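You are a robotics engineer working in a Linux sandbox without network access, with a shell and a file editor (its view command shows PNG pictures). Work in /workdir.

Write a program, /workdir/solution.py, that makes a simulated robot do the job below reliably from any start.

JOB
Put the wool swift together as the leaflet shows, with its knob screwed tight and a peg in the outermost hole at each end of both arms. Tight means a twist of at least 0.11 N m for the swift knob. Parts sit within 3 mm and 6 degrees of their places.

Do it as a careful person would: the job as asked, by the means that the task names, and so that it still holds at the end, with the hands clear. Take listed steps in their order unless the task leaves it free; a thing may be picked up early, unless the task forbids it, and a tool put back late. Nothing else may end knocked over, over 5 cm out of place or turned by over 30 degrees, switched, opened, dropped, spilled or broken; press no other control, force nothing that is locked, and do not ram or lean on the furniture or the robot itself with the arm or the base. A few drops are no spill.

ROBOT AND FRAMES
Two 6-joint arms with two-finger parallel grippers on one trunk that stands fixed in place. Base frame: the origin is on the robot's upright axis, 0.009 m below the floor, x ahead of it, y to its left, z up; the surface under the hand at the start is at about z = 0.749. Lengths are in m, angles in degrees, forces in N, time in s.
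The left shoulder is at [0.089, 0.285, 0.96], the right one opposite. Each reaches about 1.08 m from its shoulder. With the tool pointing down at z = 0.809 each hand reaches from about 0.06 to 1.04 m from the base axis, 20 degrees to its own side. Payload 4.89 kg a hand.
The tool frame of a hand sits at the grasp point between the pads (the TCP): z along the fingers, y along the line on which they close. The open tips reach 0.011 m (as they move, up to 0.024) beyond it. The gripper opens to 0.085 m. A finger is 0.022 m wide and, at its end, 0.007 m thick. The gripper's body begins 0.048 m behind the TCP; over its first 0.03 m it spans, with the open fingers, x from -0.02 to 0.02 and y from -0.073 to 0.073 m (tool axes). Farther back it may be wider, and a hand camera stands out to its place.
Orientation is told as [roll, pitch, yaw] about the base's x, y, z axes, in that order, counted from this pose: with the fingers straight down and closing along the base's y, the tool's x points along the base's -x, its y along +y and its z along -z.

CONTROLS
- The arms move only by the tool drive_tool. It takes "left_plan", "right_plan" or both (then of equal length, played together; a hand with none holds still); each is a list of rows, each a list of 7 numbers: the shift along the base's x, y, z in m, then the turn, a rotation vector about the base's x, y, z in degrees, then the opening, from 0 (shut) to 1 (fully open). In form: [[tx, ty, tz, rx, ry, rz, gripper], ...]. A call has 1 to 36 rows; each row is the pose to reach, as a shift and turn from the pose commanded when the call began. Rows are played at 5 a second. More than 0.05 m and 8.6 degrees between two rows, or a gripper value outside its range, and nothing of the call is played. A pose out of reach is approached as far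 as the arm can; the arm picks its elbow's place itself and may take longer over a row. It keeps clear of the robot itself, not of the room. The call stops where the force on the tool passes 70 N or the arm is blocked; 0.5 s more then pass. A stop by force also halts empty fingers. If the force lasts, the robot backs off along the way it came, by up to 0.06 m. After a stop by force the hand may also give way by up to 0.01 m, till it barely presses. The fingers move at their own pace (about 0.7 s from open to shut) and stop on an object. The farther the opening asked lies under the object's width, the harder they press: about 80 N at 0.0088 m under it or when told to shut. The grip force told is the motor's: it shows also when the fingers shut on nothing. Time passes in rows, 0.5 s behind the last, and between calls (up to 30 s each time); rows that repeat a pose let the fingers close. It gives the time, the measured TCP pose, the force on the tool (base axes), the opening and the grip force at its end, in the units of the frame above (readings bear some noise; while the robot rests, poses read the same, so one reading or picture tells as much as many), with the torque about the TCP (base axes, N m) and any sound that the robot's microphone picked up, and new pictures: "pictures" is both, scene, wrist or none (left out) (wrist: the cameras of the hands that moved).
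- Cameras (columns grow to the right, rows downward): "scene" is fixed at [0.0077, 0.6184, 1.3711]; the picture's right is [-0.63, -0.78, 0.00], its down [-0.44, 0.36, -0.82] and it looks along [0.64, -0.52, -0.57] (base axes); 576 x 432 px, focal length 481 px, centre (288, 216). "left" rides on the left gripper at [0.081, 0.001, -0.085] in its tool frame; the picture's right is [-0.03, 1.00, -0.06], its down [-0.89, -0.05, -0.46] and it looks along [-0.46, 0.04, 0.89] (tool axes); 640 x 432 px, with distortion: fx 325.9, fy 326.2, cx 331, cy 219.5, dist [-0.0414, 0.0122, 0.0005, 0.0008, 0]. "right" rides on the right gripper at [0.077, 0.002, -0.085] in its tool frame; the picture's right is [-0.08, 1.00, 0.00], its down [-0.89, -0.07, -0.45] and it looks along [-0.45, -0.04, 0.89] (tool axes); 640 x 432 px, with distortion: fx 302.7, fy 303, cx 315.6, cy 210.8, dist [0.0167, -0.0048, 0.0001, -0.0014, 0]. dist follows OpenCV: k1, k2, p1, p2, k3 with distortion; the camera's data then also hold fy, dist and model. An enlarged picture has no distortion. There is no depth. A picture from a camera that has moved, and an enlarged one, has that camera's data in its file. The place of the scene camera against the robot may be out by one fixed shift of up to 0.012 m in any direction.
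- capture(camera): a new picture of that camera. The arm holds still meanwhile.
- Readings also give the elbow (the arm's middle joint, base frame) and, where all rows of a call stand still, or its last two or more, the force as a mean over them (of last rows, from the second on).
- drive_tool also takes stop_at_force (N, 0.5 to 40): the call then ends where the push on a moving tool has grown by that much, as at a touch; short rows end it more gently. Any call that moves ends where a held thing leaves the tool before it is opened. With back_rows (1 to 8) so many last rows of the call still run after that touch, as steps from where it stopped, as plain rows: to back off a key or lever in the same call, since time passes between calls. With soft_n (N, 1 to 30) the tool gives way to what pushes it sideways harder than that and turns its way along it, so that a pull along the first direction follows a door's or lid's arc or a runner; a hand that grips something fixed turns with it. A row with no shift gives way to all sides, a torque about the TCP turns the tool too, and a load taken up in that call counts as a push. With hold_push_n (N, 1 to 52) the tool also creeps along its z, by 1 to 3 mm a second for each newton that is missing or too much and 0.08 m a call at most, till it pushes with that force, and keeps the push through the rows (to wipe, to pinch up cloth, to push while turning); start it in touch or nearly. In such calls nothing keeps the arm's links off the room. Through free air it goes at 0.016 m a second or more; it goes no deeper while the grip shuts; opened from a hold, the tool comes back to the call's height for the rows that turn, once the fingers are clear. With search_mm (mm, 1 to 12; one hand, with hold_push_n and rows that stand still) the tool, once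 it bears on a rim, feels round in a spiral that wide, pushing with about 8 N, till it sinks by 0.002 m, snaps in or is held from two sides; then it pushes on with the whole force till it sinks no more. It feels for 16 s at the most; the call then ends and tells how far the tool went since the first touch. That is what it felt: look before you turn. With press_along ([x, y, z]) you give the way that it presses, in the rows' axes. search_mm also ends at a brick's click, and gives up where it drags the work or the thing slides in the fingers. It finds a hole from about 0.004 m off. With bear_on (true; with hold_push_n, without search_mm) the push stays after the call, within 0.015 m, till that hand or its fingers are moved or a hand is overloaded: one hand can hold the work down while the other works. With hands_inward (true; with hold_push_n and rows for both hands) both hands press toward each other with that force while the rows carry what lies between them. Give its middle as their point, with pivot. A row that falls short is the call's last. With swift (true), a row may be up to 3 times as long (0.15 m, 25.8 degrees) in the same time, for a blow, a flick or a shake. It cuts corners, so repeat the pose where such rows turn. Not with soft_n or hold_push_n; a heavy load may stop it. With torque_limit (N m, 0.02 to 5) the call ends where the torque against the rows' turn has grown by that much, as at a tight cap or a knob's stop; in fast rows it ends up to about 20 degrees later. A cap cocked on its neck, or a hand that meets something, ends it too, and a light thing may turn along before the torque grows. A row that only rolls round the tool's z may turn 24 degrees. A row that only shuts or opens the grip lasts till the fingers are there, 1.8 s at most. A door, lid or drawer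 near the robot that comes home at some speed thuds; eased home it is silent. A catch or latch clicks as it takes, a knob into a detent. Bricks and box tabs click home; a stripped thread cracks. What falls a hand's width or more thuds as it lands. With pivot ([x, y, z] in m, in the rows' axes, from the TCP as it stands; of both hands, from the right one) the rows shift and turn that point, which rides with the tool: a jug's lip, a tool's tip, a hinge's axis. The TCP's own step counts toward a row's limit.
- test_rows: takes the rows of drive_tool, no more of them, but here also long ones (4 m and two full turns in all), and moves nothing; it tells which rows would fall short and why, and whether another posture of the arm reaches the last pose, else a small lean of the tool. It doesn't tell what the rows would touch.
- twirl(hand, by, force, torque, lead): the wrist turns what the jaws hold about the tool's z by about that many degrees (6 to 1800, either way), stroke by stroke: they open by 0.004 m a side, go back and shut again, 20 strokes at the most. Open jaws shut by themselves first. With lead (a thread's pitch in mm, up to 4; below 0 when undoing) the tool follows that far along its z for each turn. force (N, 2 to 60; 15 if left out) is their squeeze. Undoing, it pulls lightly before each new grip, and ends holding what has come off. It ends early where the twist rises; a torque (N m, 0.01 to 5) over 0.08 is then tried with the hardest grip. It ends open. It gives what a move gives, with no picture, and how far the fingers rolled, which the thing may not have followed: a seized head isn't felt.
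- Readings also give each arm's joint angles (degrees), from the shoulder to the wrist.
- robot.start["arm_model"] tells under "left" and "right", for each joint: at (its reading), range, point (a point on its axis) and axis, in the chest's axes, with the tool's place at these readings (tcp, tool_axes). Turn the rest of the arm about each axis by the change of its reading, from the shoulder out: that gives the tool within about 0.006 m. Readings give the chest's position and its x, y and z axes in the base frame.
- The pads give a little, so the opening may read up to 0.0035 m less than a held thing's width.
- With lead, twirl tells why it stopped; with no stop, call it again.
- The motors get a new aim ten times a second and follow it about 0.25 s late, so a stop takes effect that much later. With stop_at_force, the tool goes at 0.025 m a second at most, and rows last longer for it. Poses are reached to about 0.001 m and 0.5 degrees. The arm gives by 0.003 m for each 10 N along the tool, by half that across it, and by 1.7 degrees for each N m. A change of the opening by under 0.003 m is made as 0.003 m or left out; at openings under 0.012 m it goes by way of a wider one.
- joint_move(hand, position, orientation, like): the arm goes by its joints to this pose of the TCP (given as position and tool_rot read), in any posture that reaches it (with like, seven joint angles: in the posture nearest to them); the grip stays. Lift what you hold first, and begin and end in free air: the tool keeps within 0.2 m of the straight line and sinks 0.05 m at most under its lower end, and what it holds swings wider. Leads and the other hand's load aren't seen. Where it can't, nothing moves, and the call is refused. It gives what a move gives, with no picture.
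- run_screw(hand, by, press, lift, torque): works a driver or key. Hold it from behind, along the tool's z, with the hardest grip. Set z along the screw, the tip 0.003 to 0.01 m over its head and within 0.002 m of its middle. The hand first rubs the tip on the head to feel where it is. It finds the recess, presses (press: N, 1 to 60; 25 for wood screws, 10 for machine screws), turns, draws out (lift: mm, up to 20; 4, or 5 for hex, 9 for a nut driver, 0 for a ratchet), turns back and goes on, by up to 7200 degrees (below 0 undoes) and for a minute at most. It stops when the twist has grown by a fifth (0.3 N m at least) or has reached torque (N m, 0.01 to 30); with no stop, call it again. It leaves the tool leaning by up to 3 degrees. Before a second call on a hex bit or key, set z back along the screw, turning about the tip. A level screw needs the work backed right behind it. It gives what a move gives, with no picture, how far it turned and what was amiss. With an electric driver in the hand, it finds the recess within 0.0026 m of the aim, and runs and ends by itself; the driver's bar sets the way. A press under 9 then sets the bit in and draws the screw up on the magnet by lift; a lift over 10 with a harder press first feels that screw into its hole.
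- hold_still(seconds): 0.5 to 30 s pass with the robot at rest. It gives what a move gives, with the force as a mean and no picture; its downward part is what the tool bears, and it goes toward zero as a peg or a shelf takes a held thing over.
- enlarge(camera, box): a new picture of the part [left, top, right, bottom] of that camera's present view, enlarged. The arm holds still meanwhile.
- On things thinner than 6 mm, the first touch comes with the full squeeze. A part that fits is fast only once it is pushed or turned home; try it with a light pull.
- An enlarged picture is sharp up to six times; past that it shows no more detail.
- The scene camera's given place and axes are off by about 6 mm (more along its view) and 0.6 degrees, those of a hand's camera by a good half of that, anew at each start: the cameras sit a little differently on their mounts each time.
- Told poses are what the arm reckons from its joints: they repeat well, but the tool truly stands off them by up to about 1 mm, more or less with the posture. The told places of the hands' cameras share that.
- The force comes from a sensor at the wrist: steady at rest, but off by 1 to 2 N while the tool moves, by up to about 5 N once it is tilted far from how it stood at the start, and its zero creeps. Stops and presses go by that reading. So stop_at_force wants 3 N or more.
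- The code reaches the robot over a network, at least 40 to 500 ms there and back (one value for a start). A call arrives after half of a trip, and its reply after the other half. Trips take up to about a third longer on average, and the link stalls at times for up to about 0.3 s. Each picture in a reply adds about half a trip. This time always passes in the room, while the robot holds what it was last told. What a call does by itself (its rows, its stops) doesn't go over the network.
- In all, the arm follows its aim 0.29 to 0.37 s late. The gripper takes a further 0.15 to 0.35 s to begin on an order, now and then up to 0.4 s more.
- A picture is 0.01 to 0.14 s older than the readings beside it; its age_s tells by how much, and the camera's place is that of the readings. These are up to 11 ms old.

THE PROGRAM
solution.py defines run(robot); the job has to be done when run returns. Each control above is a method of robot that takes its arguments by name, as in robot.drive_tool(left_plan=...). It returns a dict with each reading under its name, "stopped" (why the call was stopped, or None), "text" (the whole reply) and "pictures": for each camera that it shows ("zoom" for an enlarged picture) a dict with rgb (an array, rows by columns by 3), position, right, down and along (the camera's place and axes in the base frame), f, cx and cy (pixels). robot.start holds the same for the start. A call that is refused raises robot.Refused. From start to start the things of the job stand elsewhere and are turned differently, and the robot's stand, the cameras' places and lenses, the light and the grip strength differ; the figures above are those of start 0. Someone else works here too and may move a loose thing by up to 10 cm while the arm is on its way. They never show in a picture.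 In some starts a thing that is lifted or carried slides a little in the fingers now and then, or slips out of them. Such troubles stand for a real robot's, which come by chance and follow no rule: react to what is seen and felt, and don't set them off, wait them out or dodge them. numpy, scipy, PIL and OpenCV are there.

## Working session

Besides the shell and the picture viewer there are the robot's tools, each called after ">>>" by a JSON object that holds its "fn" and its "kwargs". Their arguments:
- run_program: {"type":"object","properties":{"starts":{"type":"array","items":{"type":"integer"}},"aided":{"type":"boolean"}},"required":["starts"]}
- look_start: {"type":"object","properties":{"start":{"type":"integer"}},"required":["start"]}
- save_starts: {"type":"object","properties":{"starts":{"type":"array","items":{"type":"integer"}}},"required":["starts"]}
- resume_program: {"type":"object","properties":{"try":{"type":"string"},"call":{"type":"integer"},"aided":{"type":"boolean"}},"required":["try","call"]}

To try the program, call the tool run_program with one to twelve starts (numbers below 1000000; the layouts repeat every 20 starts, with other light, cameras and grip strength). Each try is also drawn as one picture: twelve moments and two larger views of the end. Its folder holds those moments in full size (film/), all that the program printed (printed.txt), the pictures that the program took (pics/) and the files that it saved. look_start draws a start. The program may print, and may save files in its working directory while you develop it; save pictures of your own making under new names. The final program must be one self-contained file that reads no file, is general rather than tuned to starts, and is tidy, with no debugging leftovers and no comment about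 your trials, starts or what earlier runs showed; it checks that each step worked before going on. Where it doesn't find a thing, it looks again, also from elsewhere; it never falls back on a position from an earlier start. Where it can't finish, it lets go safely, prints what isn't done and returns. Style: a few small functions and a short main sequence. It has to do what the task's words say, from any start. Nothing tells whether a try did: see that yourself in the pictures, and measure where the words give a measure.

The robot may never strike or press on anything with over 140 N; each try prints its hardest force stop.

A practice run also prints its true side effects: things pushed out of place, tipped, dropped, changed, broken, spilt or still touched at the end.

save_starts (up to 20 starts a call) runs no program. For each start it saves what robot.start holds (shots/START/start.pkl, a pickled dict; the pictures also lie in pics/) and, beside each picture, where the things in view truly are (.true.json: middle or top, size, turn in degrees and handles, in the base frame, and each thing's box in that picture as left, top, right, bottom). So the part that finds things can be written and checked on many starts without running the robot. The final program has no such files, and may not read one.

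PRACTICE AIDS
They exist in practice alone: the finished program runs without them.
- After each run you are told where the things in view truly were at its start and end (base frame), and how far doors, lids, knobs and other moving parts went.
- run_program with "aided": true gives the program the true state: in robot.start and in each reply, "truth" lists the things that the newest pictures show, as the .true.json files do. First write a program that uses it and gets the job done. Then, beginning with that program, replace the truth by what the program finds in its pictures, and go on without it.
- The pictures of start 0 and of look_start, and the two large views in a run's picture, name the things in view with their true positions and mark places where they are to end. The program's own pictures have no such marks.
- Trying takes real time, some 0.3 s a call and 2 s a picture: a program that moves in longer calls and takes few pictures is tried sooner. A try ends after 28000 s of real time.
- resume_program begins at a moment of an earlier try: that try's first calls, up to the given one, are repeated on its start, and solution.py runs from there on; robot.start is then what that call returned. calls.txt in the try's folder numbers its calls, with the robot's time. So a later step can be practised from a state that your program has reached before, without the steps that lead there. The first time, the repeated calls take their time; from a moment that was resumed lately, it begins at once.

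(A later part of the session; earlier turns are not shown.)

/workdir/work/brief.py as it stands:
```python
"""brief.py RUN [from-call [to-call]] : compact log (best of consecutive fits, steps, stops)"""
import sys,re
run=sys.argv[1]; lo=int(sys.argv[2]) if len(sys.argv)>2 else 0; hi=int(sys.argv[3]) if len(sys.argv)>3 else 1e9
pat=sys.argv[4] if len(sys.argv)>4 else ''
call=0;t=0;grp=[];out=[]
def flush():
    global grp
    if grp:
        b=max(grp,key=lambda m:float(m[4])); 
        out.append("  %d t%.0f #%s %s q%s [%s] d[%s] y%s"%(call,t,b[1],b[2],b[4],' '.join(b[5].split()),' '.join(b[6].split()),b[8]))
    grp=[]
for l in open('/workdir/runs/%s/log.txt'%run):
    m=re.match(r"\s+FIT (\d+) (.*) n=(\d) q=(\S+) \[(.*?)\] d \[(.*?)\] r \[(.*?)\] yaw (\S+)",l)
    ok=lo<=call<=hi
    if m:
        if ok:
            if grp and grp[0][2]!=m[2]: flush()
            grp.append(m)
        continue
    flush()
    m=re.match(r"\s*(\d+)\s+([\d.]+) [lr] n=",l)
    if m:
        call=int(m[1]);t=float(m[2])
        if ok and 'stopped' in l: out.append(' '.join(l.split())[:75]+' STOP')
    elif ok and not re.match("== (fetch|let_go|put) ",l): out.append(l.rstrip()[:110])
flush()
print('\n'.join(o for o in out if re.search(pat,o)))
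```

```bash
cd /workdir && awk '$1==751,$1==754' runs/049_start101/log.txt | cut -c1-112 | sed 's/  */ /g' | grep -v "FIT.* peg\|foot\|spacer\|knob\|washer"; echo; python work/brief.py 048_start101 760 800 "arm|TROUBLE|==|STOP|SOUND" | head -12; cat work/enters.py; python work/enters.py '048*' | tail -20
```

```text
 751 1405.2 r n=4 [ 0.6126 -0.094 0.9433] [0.0, -0.3, 1.0] w17.2 F [ 0.4 -0.8 -0.7] Tz -0.01 
 FIT 365 inner hole n=1 q=0.81 [ 0.6128 -0.0937 0.8243] d [-0.1 -0.1 -0.1] r [ 0. 0. -0.1] yaw 87.0 s 1.064
 753 1406.5 r n=1 [ 0.6126 -0.094 0.9434] [0.0, -0.3, 1.0] w17.2 F [ 0.5 -0.7 -0.8] Tz -0.02 
 TRUTH swift arm [0.604, -0.232, 0.818] 172.0 2 [0.805, 0.83]
 TRUTH swift arm [0.604, -0.232, 0.818] 82.0 177 [0.798, 0.838]
 TRUTH swift peg [0.632, -0.028, 0.861] -23.0 2 [0.802, 0.92]
 TRUTH swift peg [0.578, -0.432, 0.88] -121.0 2 [0.821, 0.938]
 TRUTH swift peg [0.615, -0.094, 0.879] 106.0 2 [0.821, 0.938]
 754 1409.7 r n=12 [ 0.6129 -0.0937 0.9276] [0.0, -0.4, 1.0] w17.2 F [ 0.8 -0.5 -0.5] Tz -0.01 {'stop_at_force'

  760 t1468 #310 arm end q0.77 [0.781 -0.1304 0.8252] d[-0.2 -0.2 0.2] y30.2
  762 t1470 #312 arm end q0.77 [0.781 -0.1303 0.8252] d[-0.2 -0.1 0.2] y30.2
  765 t1474 #313 arm end q0.69 [0.7811 -0.1302 0.825] d[-0.1 -0.1 -0.1] y30.2
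  767 t1477 #316 arm end q0.57 [0.7812 -0.1303 0.8241] d[-0.1 -0.2 8.1] y30.2
== set_peg arm end call 770
== locate peg peg call 770
   SOUND thud
  784 t1516 #321 arm end q0.26 [0.4399 -0.3619 0.8373] d[2.4 31.8 -0.] y-151.0
  786 t1518 #323 arm end q0.18 [0.4278 -0.3452 0.8318] d[4.2 11.2 0.1] y-149.4
  789 t1522 #326 arm end q0.16 [0.4213 -0.3223 0.8314] d[-1.6 -11.9 -0.1] y-150.3
  791 t1526 #329 arm end q0.20 [0.4263 -0.3318 0.8315] d[-1.2 -1.1 0.] y-150.8
!! TROUBLE in set_peg an arm's end was not seen where it should be
exec(open('/workdir/work/dev.py').read())
for run in sorted(sum((glob.glob('/workdir/runs/%s_*'%a) for a in sys.argv[1:]),[])):
    try: F=pickle.load(open(run+'/rec.pkl','rb'))['fits']
    except Exception: continue
    out=[]; n=0; i=0
    while i<len(F):
        g,vs,kw,t,q,who=F[i]
        if g[0]=='peg' and kw.get('shift')==(0.5,0.5,0): n+=1
        if kw.get('shift')==(0.3,0.3,3):
            G=Thing(*g); T=Thing(*(t if q>=F[i+1][4] else F[i+1][3])); dz=(T.pos[2]-G.pos[2])*1000
            out.append(('| #%d t%.1f y%.0f n%d '%(i,G.tilt,G.yaw%90,n) if n else '')+'%s%.1f'%('**' if dz<(-1.5 if n else -4) else '',dz)); n=0; i+=1
        i+=1
    print(run[14:],'s%.2f'%F[-1][0][3],' '.join(out))
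048_start101 s1.06 | #188 t0.1 y30 n6 0.3 -0.6 | #232 t0.7 y30 n14 **-2.4 | #256 t0.5 y30 n6 -0.4 -1.5 | #313 t0.2 y30 n7 -0.1 -0.9 | #551 t0.1 y13 n9 -0.2 -0.6
048_start112 s0.93 | #127 t0.1 y1 n8 -0.5 0.1 | #157 t3.3 y1 n7 0.3 -2.0 | #187 t0.3 y1 n7 0.4 -0.6 | #217 t0.2 y1 n7 **-2.1 | #239 t0.3 y1 n5 **-1.8 | #267 t0.4 y1 n8 -1.5 -1.8
048_start113 s0.97 | #117 t0.1 y10 n6 0.2 -0.9 | #143 t0.4 y10 n5 -0.2 0.0 | #181 t0.1 y10 n11 0.1 -0.4 | #217 t0.5 y10 n10 -0.1 -0.1
048_start114 s0.94 | #115 t0.4 y54 n8 0.1 -0.7 | #141 t0.3 y54 n5 0.4 0.1 | #173 t0.5 y54 n8 0.6 0.7 | #199 t0.2 y53 n5 -0.2 -0.3
048_start115 s1.03 | #136 t0.5 y81 n9 -0.7 -0.4 | #176 t0.3 y81 n12 **-6.3 | #198 t0.2 y81 n5 **-8.2 | #218 t0.3 y81 n4 **-7.0 | #244 t0.3 y81 n7 **-9.5 | #276 t0.3 y81 n10 **-9.2 | #314 t0.2 y81 n13 **-9.2 | #413 t0.3 y81 n7 0.1 -0.4 | #441 t0.0 y81 n6 -0.0 -0.3 | #582 t0.3 y81 n5 -0.6 -0.7
048_start116 s1.00 | #119 t0.1 y82 n5 0.5 -0.4 | #145 t0.0 y81 n5 -0.6 -0.4 | #169 t0.2 y82 n4 1.0 0.4 | #211 t0.3 y82 n13 -0.6 -1.0
048_start117 s1.05 | #145 t0.1 y9 n10 -0.7 -0.4 | #175 t0.3 y9 n7 -0.4 -0.2 | #199 t0.2 y9 n4 0.1 -0.6 | #223 t0.3 y9 n4 -0.5 -0.3
048_start118 s1.07 | #138 t0.2 y17 n4 -0.9 -0.4
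048_start119 s0.95 | #136 t0.4 y85 n13 -0.4 -0.5 | #168 t0.0 y85 n8 -0.4 0.2 | #202 t0.0 y85 n9 0.2 0.1 | #234 t0.4 y85 n8 -0.0 0.4
048_start120 s0.97 | #122 t0.1 y67 n10 -0.2 0.0 | #156 t0.0 y67 n9 0.0 -0.4 | #182 t0.1 y67 n5 -0.1 -0.8 | #212 t0.3 y67 n7 -0.0 -0.3
048_start121 s1.06 | #130 t0.1 y90 n6 -0.3 -0.2 | #154 t0.1 y90 n4 -0.3 -0.7 | #186 t0.1 y90 n8 0.4 -0.5 | #222 t0.3 y90 n10 -0.1 -0.7
048_start122 s1.07 | #125 t0.2 y80 n10 0.3 -0.3 | #159 t0.0 y80 n9 **-2.7 | #181 t0.0 y80 n5 0.2 0.5 | #212 t0.3 y79 n6 -1.1 0.2 | #244 t0.0 y79 n8 0.2 -0.4
```

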